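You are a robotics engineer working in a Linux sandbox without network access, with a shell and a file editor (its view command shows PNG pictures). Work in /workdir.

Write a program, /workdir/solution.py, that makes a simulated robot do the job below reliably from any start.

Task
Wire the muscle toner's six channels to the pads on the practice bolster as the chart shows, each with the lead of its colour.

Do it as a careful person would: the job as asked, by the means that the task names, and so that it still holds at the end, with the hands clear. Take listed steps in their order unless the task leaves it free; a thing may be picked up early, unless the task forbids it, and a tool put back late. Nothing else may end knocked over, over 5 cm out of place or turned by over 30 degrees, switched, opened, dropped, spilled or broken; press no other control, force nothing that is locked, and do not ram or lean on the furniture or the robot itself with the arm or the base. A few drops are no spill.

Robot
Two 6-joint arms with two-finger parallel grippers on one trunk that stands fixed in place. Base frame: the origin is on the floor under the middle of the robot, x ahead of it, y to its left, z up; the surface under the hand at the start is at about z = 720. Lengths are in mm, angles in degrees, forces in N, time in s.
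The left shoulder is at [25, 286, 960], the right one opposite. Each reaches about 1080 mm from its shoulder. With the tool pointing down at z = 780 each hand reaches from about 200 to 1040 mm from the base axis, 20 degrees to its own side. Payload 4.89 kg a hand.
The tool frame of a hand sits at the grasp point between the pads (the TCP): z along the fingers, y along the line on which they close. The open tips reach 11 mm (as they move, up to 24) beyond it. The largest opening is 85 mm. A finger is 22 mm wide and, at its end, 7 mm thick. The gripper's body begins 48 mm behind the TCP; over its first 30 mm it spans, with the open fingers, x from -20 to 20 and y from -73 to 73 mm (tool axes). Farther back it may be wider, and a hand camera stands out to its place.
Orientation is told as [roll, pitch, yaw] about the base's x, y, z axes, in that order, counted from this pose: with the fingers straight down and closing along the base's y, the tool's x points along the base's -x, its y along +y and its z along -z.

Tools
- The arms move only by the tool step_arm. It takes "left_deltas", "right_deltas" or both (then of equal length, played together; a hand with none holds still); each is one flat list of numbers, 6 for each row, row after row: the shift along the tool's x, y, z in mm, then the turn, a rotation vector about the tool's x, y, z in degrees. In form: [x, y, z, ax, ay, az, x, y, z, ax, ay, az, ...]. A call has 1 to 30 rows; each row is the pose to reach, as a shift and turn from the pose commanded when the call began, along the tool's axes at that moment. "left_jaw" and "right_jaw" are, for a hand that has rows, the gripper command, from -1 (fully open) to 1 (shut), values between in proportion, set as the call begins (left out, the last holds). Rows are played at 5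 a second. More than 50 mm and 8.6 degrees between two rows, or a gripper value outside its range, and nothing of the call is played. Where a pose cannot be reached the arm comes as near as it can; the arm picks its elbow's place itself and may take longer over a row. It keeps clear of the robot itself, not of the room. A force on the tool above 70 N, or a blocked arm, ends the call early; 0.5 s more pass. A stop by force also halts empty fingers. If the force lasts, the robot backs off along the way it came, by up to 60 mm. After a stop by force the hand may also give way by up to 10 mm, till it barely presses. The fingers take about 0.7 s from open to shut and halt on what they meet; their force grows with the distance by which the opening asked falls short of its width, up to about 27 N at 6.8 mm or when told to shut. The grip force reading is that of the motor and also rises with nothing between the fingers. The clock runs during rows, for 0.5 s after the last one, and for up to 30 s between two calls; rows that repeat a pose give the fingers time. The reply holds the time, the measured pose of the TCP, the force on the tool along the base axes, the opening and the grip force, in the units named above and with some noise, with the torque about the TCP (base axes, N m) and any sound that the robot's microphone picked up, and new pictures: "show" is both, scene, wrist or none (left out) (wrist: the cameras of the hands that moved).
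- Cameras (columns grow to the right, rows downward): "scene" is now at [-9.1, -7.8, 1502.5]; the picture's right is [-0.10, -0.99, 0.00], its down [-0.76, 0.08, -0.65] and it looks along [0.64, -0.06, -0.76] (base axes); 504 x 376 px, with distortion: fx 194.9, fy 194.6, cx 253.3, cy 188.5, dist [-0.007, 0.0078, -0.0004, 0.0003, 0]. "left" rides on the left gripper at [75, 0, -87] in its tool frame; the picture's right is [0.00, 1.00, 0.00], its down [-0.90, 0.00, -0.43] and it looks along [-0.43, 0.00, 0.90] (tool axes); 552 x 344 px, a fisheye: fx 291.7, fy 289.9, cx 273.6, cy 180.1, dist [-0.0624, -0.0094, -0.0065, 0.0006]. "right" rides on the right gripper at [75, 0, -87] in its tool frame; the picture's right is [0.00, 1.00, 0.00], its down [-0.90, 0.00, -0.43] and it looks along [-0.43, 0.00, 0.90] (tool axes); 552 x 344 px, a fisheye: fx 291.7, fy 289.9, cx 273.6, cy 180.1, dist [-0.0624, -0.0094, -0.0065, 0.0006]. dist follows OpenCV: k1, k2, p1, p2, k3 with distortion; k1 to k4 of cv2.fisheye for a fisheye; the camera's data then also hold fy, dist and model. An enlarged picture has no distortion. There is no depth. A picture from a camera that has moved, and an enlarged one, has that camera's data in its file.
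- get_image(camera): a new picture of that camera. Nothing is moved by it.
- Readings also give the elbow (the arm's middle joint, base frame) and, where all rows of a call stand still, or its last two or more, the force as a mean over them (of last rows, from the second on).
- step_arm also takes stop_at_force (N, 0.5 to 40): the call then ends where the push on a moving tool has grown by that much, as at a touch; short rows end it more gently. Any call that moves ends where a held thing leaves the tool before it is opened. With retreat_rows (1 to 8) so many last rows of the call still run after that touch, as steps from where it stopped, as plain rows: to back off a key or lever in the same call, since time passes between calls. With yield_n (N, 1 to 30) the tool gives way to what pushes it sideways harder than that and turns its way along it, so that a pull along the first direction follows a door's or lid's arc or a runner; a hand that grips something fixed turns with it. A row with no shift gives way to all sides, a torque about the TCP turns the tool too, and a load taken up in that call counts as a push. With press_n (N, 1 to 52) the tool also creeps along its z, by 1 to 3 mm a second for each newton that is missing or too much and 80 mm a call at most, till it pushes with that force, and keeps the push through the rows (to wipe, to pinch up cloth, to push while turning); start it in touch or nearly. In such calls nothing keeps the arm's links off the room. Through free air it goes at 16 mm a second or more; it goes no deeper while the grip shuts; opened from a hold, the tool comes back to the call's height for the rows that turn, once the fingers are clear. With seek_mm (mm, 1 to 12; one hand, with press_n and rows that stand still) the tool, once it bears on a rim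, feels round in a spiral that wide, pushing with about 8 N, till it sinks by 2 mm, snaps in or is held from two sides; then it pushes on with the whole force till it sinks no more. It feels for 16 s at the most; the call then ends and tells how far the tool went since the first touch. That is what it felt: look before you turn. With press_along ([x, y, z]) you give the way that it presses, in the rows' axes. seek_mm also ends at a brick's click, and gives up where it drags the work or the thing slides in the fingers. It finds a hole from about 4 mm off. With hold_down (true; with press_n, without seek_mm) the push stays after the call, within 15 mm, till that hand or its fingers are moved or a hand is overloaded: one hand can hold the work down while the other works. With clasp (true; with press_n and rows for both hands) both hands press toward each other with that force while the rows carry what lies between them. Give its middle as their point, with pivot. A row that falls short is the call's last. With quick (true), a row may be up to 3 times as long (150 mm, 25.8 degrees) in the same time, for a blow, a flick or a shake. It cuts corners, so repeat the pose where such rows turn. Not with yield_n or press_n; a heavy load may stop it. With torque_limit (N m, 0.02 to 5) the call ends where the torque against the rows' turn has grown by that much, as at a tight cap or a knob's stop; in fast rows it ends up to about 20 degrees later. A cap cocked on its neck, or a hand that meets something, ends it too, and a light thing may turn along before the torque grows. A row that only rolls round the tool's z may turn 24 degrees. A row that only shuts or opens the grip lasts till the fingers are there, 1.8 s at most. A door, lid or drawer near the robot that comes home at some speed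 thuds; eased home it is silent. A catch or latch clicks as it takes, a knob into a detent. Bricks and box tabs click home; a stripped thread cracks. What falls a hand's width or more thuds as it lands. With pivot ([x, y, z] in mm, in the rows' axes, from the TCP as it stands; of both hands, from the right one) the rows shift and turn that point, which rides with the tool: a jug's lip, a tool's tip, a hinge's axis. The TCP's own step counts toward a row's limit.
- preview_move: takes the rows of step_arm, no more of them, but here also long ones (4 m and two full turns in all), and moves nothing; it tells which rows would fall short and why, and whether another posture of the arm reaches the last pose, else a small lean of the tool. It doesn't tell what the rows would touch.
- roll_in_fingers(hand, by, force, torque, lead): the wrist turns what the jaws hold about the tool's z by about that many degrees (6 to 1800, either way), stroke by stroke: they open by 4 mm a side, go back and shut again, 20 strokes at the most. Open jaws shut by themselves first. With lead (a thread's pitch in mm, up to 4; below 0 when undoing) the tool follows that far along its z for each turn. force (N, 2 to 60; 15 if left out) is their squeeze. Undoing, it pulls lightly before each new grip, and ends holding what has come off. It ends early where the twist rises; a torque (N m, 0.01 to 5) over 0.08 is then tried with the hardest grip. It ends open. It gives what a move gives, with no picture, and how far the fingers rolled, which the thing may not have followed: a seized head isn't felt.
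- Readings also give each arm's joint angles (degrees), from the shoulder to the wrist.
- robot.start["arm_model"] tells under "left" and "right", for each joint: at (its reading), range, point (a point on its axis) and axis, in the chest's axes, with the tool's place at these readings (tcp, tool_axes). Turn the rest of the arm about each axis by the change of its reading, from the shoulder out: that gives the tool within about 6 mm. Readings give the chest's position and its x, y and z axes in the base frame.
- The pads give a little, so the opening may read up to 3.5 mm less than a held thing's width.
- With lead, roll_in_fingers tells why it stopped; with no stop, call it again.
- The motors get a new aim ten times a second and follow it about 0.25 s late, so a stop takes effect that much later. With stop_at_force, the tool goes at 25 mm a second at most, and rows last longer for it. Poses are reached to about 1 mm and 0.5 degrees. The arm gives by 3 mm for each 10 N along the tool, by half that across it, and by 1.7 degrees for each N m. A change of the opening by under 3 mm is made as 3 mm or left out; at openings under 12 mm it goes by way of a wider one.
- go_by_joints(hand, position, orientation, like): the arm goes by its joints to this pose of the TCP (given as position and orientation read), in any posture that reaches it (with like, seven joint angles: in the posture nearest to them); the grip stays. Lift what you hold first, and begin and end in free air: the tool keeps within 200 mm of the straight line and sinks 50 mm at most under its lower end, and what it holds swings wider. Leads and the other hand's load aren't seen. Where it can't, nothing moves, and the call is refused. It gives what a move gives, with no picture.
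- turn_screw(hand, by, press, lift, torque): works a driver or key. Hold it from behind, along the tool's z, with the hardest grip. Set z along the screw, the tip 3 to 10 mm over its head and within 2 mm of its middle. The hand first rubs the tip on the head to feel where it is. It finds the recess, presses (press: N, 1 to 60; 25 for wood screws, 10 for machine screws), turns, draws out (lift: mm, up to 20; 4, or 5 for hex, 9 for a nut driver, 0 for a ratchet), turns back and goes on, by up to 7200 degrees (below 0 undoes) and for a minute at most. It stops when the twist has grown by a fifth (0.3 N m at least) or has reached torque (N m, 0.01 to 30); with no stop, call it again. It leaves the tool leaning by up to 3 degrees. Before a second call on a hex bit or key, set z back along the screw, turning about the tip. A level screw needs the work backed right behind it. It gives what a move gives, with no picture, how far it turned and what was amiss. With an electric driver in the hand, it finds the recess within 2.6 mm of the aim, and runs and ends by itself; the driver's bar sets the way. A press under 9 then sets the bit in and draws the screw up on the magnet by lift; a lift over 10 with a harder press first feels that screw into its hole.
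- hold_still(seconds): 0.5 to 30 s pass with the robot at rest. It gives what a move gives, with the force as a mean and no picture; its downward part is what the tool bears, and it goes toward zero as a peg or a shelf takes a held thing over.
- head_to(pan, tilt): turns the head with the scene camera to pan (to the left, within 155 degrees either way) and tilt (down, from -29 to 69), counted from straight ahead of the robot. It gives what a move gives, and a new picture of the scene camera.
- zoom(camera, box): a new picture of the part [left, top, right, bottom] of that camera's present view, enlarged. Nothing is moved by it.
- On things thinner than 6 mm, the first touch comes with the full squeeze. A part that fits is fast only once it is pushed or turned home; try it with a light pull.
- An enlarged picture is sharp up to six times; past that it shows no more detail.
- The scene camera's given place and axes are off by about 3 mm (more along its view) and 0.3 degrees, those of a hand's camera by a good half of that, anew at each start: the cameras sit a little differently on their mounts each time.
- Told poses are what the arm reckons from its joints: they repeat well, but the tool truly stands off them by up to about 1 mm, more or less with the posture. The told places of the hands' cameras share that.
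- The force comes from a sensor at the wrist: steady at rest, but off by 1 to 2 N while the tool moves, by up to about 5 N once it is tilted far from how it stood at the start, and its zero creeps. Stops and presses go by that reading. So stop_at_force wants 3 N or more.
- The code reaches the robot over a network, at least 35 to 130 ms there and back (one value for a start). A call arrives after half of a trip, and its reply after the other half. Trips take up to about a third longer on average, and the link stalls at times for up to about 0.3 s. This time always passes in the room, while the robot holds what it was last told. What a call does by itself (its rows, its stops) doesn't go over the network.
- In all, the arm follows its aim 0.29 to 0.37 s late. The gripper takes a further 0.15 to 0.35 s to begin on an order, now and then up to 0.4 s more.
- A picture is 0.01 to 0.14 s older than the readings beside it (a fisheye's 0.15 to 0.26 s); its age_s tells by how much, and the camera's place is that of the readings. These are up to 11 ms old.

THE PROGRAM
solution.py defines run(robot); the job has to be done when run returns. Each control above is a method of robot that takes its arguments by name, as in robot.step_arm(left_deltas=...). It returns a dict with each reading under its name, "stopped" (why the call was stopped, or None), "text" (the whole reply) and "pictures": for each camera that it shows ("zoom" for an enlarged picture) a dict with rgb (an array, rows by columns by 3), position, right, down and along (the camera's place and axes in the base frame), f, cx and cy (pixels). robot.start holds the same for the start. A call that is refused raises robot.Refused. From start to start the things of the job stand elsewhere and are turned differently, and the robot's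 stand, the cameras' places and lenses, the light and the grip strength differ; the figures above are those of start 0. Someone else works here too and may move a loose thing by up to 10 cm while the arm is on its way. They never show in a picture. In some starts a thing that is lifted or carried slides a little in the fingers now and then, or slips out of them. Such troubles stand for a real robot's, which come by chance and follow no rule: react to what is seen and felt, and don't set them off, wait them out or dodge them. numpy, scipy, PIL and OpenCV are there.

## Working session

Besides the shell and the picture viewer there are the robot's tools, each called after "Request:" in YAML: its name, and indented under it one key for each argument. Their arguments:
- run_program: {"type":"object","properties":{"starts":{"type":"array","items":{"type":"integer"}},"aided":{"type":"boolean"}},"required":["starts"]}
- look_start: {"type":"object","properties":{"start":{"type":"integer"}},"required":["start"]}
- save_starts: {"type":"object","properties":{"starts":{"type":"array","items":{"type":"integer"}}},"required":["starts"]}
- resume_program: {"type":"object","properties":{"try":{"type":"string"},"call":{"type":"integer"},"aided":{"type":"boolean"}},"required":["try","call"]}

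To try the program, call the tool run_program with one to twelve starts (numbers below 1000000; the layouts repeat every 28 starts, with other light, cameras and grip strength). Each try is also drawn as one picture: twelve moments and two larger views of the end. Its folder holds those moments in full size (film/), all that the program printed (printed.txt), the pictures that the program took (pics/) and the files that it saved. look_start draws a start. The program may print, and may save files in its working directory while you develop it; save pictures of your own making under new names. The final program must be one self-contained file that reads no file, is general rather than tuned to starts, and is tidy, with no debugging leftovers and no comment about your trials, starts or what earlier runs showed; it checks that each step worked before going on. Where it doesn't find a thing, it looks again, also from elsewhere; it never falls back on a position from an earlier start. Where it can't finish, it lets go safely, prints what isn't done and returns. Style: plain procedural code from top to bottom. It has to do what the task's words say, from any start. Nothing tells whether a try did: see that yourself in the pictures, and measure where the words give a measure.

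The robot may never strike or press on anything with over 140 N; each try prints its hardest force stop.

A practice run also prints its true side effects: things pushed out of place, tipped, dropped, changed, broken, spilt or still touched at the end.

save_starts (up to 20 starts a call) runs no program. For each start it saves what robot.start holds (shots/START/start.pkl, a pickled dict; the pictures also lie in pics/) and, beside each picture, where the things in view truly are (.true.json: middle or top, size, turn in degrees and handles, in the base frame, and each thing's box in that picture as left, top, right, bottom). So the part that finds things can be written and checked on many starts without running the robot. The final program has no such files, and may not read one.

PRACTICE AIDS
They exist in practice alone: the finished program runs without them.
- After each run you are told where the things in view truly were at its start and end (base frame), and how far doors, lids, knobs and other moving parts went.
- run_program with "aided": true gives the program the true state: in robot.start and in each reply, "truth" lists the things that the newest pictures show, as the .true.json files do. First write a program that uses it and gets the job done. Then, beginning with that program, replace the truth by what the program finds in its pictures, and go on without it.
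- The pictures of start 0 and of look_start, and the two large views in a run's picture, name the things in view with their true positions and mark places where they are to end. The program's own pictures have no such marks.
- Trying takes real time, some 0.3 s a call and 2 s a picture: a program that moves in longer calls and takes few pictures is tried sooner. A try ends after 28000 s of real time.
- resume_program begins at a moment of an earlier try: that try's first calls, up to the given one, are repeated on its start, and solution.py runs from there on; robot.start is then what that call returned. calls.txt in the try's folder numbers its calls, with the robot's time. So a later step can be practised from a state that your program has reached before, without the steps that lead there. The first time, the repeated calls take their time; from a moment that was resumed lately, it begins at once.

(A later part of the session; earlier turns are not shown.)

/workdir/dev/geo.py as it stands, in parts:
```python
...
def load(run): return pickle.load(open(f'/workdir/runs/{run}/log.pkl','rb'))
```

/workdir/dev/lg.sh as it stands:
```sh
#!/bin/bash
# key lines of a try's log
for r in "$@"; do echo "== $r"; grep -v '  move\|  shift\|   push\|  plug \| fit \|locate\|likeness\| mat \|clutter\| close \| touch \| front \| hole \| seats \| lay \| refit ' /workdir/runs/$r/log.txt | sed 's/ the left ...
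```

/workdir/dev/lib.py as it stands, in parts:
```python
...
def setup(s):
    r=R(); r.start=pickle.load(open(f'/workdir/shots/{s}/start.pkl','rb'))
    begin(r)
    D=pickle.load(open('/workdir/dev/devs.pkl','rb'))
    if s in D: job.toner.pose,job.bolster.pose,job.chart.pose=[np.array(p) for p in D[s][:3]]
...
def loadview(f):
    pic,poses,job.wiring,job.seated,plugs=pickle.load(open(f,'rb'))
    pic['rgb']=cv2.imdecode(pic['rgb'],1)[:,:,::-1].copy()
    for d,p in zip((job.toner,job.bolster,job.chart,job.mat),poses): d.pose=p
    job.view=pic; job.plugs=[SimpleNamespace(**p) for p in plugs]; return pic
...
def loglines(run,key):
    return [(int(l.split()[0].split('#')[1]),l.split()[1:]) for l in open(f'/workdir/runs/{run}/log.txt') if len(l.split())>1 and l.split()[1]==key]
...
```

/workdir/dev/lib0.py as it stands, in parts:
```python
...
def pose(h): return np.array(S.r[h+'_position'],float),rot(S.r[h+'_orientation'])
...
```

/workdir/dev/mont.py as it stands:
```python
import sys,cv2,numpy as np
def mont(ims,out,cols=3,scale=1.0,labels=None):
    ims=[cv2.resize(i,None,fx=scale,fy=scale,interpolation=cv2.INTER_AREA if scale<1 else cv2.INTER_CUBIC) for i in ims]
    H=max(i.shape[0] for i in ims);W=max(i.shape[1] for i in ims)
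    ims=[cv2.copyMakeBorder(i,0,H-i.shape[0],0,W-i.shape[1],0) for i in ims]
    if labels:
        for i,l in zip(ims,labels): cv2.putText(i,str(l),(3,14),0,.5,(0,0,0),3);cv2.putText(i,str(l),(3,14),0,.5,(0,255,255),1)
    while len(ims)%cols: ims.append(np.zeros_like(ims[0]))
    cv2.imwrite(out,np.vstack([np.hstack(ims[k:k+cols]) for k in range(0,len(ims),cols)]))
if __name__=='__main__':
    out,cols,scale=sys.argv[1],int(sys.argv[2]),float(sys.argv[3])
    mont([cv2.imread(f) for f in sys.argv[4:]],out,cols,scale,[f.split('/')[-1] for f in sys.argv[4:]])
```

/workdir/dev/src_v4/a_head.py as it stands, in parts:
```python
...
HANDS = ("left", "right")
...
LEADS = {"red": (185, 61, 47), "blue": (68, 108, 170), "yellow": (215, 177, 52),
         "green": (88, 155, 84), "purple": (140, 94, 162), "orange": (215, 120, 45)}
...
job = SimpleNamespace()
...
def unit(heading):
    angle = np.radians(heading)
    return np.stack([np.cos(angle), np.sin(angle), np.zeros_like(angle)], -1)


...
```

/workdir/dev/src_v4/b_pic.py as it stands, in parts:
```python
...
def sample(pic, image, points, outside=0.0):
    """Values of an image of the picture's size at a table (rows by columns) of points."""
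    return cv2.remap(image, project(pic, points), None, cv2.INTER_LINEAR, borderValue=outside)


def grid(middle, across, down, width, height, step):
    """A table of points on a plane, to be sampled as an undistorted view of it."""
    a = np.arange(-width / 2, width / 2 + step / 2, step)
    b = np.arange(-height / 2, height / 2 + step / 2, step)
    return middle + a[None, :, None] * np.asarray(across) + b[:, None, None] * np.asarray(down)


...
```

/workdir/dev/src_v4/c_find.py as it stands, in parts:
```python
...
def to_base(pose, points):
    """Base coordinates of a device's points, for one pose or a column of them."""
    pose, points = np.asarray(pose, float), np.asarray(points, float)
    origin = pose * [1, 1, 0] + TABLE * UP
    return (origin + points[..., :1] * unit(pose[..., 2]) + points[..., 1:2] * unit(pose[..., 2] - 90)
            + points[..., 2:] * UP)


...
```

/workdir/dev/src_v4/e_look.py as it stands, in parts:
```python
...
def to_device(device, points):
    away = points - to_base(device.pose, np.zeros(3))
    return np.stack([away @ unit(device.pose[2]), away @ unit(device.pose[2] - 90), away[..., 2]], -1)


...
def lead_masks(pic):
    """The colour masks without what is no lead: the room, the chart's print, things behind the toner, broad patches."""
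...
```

View /workdir/v/a.png

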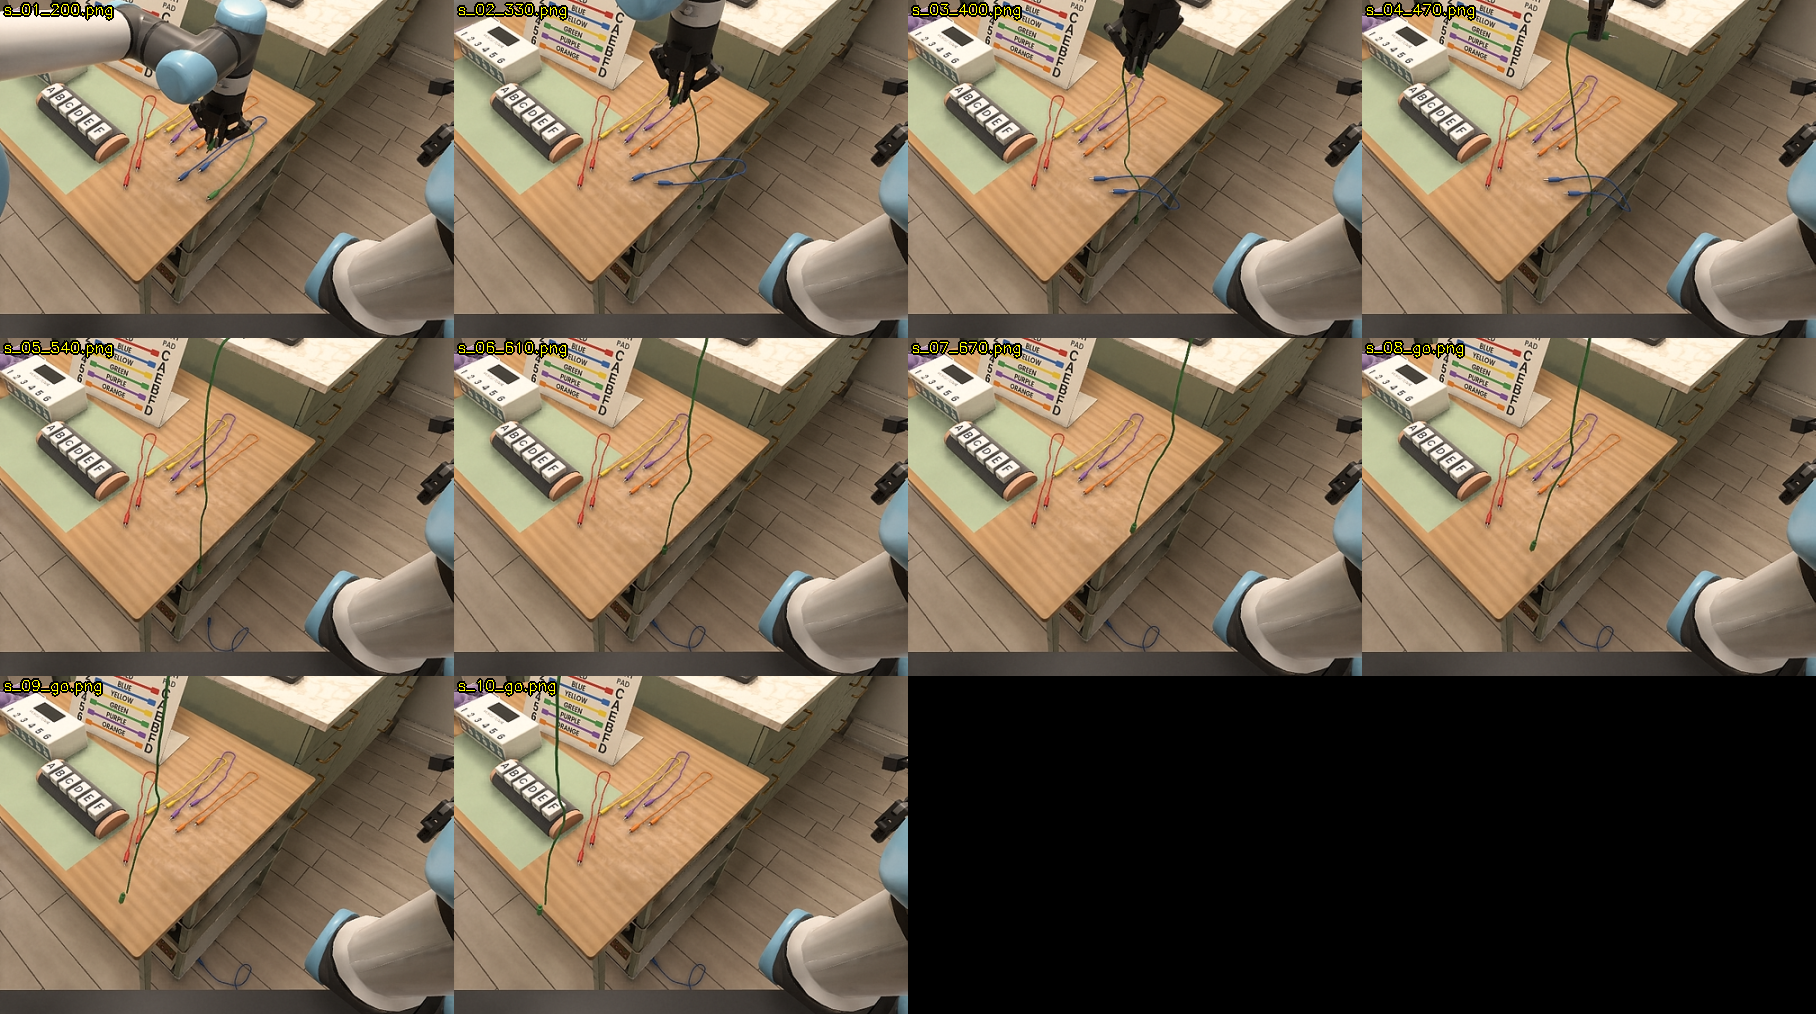

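View /workdir/v/b.png

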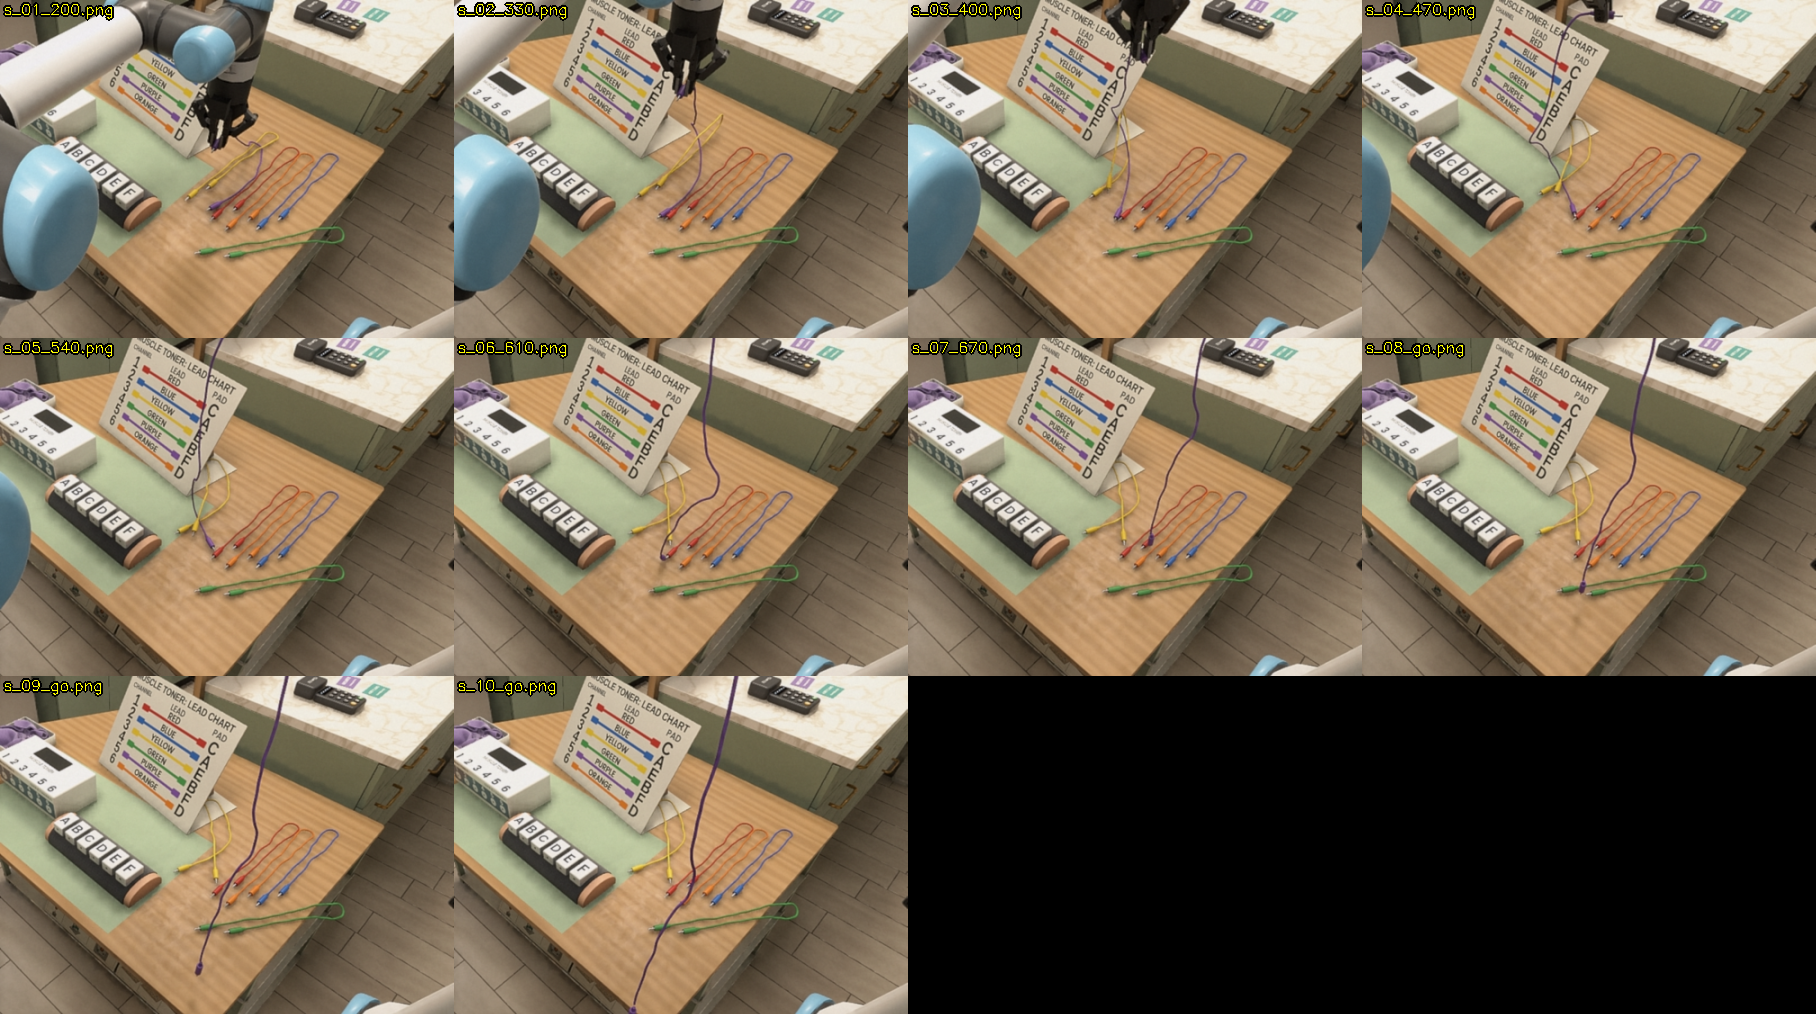

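```bash
cd /workdir && cat > dev/t_hook.py <<'E'
exec(open('/workdir/dev/lib.py').read())
setup(1); ims=[];lab=[];n=0
for r in sorted(glob.glob('/workdir/runs/0[234]*_start*')):
    if int(r.split('/')[-1][:3])<23: continue
    fs=sorted(glob.glob(r+'/view_*.pkl'),key=lambda f:int(f.split('_')[-1][:-4])); prev=None
    for f in fs[:22]:
        p=loadview(f); 
        h=job.mat.pose[2]; G=grid(to_base(job.mat.pose,(330,300,2)),unit(h-90),-unit(h),700,800,2.5)
        seated=set(job.seated)
        cur=(p,seated,None,f)
        if prev and any(nm=='toner' for c,nm in seated-prev[1]):
            n+=1
            M0,M1=lead_masks(prev[0]),lead_masks(p); moved=[]
            for c in LEADS:
                if (c,'toner') in seated: continue
                a,b=sample(prev[0],M0[c],G)>0.5,sample(p,M1[c],G)>0.5
                keep=(a&(cv2.dilate(b.astype(np.uint8),np.ones((17,17)))>0)).sum()/max(a.sum(),1)
                if keep<0.6: moved.append(c)
            if moved:
                c=[c for c,nm in seated-prev[1]][0]
                ims+= [np.hstack([sample(q,q['rgb'],G)[:,:,::-1] for q in (prev[0],p)])]; lab.append(r.split('/')[-1]+' '+c+'>'+','.join(moved))
        prev=cur
print(n,len(ims)); mont(ims,'/workdir/v/a.png',3,1,lab)
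E
time python dev/t_hook.py
```

```text
135 22
real	3m11.654s
user	3m9.559s
sys	0m2.033s
```

View /workdir/v/a.png

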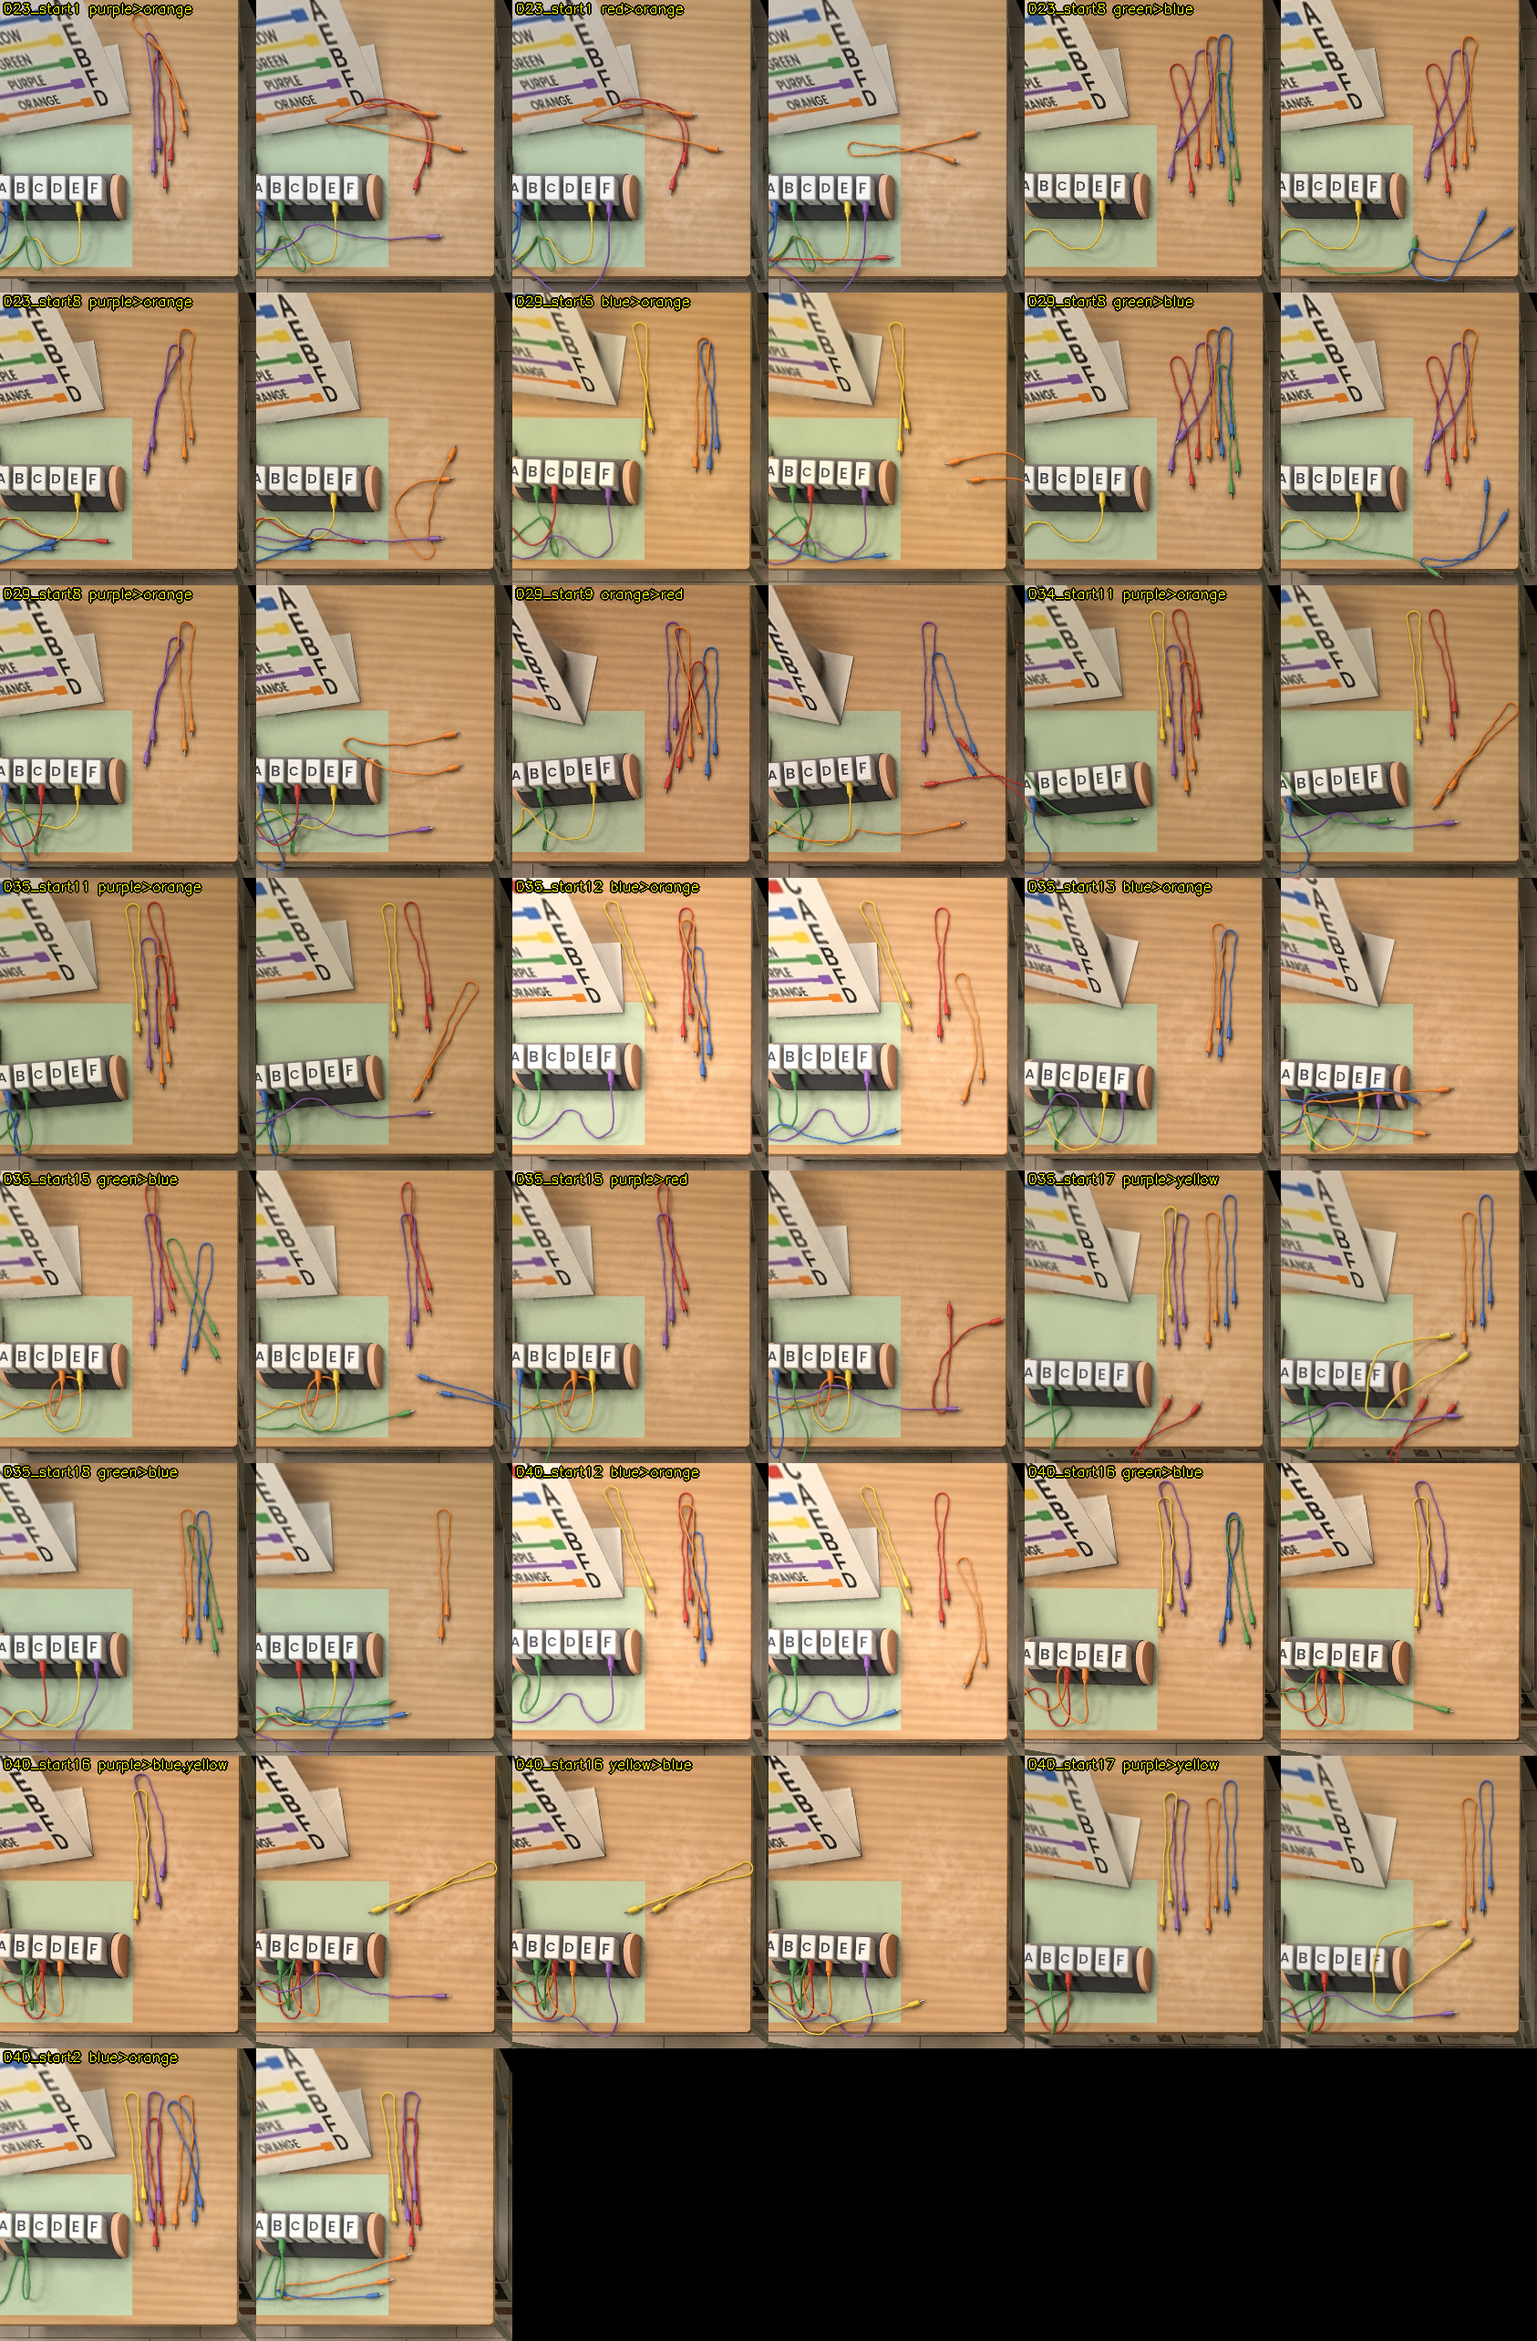

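```bash
cd /workdir && cat > dev/t_lay.py <<'E'
exec(open('/workdir/dev/lib.py').read())
setup(1); ims=[];lab=[]
for r in sorted(sum([glob.glob('/workdir/runs/%s'%a) for a in sys.argv[1:]],[])):
    fs=sorted(glob.glob(r+'/view_*.pkl'),key=lambda f:int(f.split('_')[-1][:-4])); prev=set()
    lays=loglines(r.split('/')[-1],'lay')
    for f in fs:
        seated=pickle.load(open(f,'rb'))[3]
        new=[c for c,nm in seated-prev if nm=='toner']; prev=set(seated)
        if new:
            p=loadview(f); n=int(f.split('_')[-1][:-4]); step=2.6
            h=job.mat.pose[2]; G=grid(to_base(job.mat.pose,(70,160,2)),unit(h-90),-unit(h),900,330,step)
            im=sample(p,p['rgb'],G)[:,:,::-1].copy()
            L=[w for k,w in lays if k<n and w[1]==new[0]]
            if L:
                s=eval(' '.join(L[-1][3:6])); q=to_device(job.mat,to_base(job.bolster.pose,s)); cv2.circle(im,(int((q[1]-160+450)/step),int((70+165-q[0])/step)),4,(0,0,0),1)
            ims.append(im); lab.append(r.split('/')[-1].replace('start','')+' '+new[0])
mont(ims,'/workdir/v/a.png',5,1,lab)
E
python dev/t_lay.py '035_*' '040_*'
```

```text
(no output)
```

View /workdir/v/a.png

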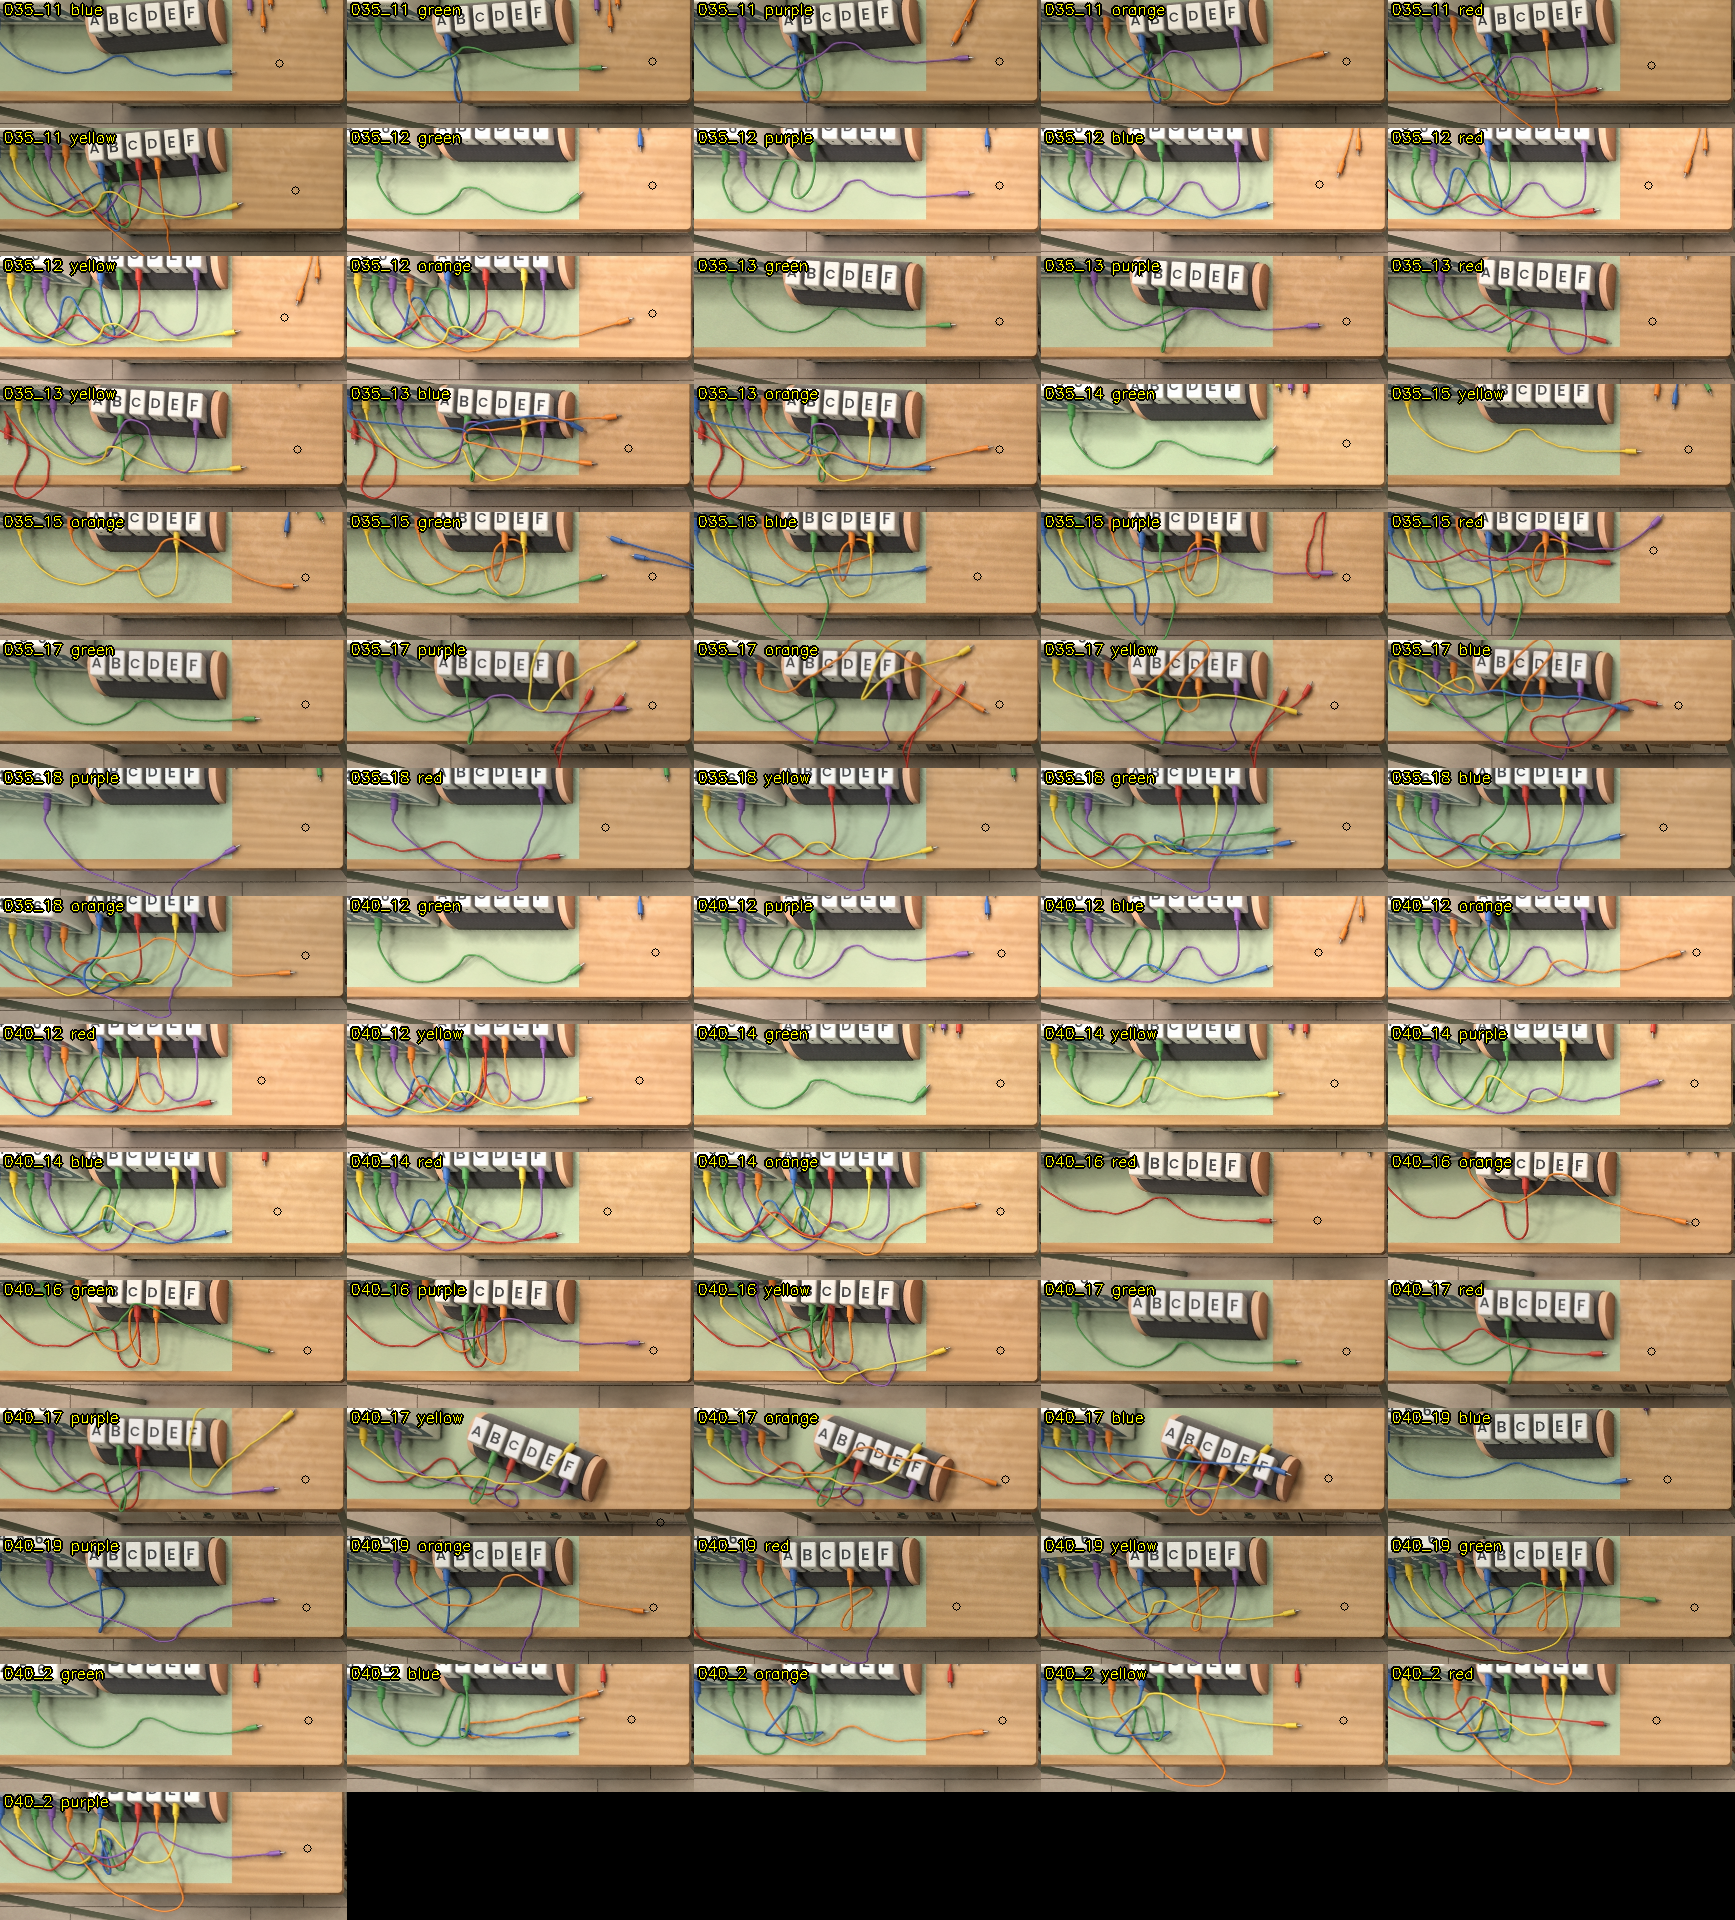

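```bash
cd /workdir && grep -H 'slipped\|not seen in the fingers' runs/0[234]*/log.txt | cut -c1-150; grep -H 'thud\|leaves the\|left the tool\|no longer' runs/0[234]*/log.txt | cut -c1-260 | head -40; cat > dev/x.py <<'E'
exec(open('/workdir/dev/lib.py').read())
setup(17)
for h in HANDS:
    a=job.arms[h]; print(h,a.at,a.point.round(),a.axis.round(2),a.tcp.round(),a.limits)
E
python dev/x.py; dev/lg.sh 040_start7 | head; grep -v '  plug' runs/040_start7/log.txt | head -20 | cut -c1-200
```

```text
runs/029_start9/log.txt:672#359 TROUBLE red the red plug has slipped out of the fingers
runs/020_start1/log.txt:143#73   move left [805.0, 337.0, 873.0] off [0.1, -2.3, -0.2] [0.0, -0.0, -41.0] F [-0.2, 0.0, -0.7] w 12.0 j7 -44.9 heard: thud
runs/029_start10/log.txt:870#492   move left [466.0, -33.0, 1408.0] off [-0.0, 0.3, -0.6] [-15.0, 1.0, 44.0] F [-1.0, -0.2, -0.8] w 11.9 j7 78.7 heard: thud
runs/029_start8/log.txt:313#154   move left [369.0, -181.0, 1069.0] off [0.7, -1.1, -0.4] [-0.0, 0.0, -72.0] F [-0.6, 0.5, -1.2] w 12.4 j7 -20.5 heard: thud
runs/035_start15/log.txt:838#435   move left [601.0, -259.0, 1403.0] off [-0.2, 0.7, 0.1] [-50.0, 5.0, 43.0] F [2.1, 2.2, -1.3] w 12.0 j7 89.9 heard: thud
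runs/035_start17/log.txt:1644#843   shift left [0.2, -0.5, 85.0] at [868.0, 311.5, 836.3] F [0.1, 0.6, 0.7] w 23.6 heard: thud, thud
left [ 21.64  22.88  79.88 102.78  90.02  21.65] [[  60.  420.  960.]
 [   9.  292.  960.]
 [ 211.  352. 1352.]
 [ 566.  212. 1265.]
 [ 520.   94. 1265.]
 [ 612.   57. 1165.]] [[ 0.    0.   -1.  ]
 [ 0.37  0.93  0.  ]
 [ 0.37  0.93  0.  ]
 [-0.37 -0.93  0.  ]
 [ 0.93 -0.37  0.  ]
 [-0.   -0.    1.  ]] [ 613.   57. 1023.] [[-170.  170.]
 [ -95.  112.]
 [   2.  164.]
 [ -66.  273.]
 [-170.  170.]
 [-175.  175.]]
right [-22.41  -5.48 111.94 106.33  90.01 -22.43] [[  60. -420.  960.]
 [ 113. -292.  960.]
 [  25. -398. 1383.]
 [ 373. -541. 1272.]
 [ 421. -424. 1272.]
 [ 513. -462. 1172.]] [[ 0.    0.    1.  ]
 [ 0.38  0.92  0.  ]
 [ 0.38  0.92  0.  ]
 [-0.38 -0.92  0.  ]
 [-0.92  0.38  0.  ]
 [-0.    0.   -1.  ]] [ 513. -462. 1030.] [[-170.  170.]
 [ -95.  112.]
 [   2.  164.]
 [ -66.  273.]
 [-170.  170.]
 [-175.  175.]]
== 040_start7
12 DRAW 28.0
16 TROUBLE top the left hand cannot reach a place
29 DRAW 28.0
33 TROUBLE top the left hand cannot reach a place
46 DRAW 28.0
50 TROUBLE top the left hand cannot reach a place
5#1   move left [430.0, 440.0, 980.0] off [-0.4, -0.1, -0.6] [-0.0, -0.0, -45.0] F [0.0, -0.2, 0.1] w 85.1 j7 -69.5 
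5#1   move right [400.0, -560.0, 980.0] off [0.3, 0.5, 0.0] [-0.0, 0.0, -160.0] F [-0.2, 0.1, 0.1] w 85.1 j7 116.1 
6#4 locate toner [980.1, 410.2, -46.9] [978.8, 409.3, -47.0] 0.45
6#5 locate bolster [751.8, 179.9, -45.2] [750.6, 179.0, -45.0] 0.62
6#6 locate chart [925.1, 85.1, -45.2] [923.2, 84.1, -44.9] 0.6
6#6 likeness [9.9, 9.5, 9.5, 9.8, 9.2, 10.0] [10.0, 10.0, 10.0, 10.0, 10.0, 10.0]
6#6 mat [731.9, 392.6, -45.0] 0.27 {'red': (np.int64(0), np.int64(2)), 'blue': (np.int64(1), np.int64(0)), 'yellow': (np.int64(2), np.int64(4)), 'green': (np.int64(3), np.int64(1)), 'purple': (np.int6
6#12 fit toner [979.1, 409.6, -47.0] by [0.3, 0.3, -0.1] score 0.41
6#12 fit bolster [750.6, 179.3, -45.2] by [0.0, 0.3, -0.2] score 0.59
6#12 fit chart [923.8, 84.4, -45.0] by [0.6, 0.3, -0.2] score 0.41
6#12 seats []
6#12 DRAW 28.0
29#13   move left [1038.0, 546.0, 891.0] off [-0.0, -0.2, 1.0] [20.0, -52.0, -57.0] F [-3.0, 1.4, 2.0] w 0.0 j7 -56.6 
31#14   move left [1100.0, 507.0, 845.0] off [0.4, -0.2, 0.0] [20.0, -52.0, -57.0] F [-3.1, 1.7, 1.9] w 0.0 j7 -52.5 
33#15   move left [1100.0, 507.0, 810.0] off [-0.0, 0.3, 6.2] [20.0, -52.0, -57.0] F [-2.9, 1.5, 2.8] w 0.0 j7 -52.4 stopped in row 5 (left hand): the force on the tool changed by as much as was asked
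35#16   shift left [7.3, 6.8, 12.0] at [1106.7, 514.1, 828.3] F [-2.9, 1.6, 1.4] w 0.0 
35#16 TROUBLE top the left hand cannot reach a place
37#17   shift left [0.0, 0.0, 0.0] at [1106.6, 514.0, 828.4] F [-3.1, 1.5, 1.5] w 23.9 
39#18   shift left [-59.1, 36.9, 48.7] at [1047.7, 551.5, 876.7] F [-2.7, 1.4, 1.4] w 23.9 
42#19   move left [430.0, 440.0, 980.0] off [0.7, 0.6, -0.9] [0.0, -0.0, -45.0] F [0.5, 0.2, -0.2] w 23.9 j7 -69.6 
```

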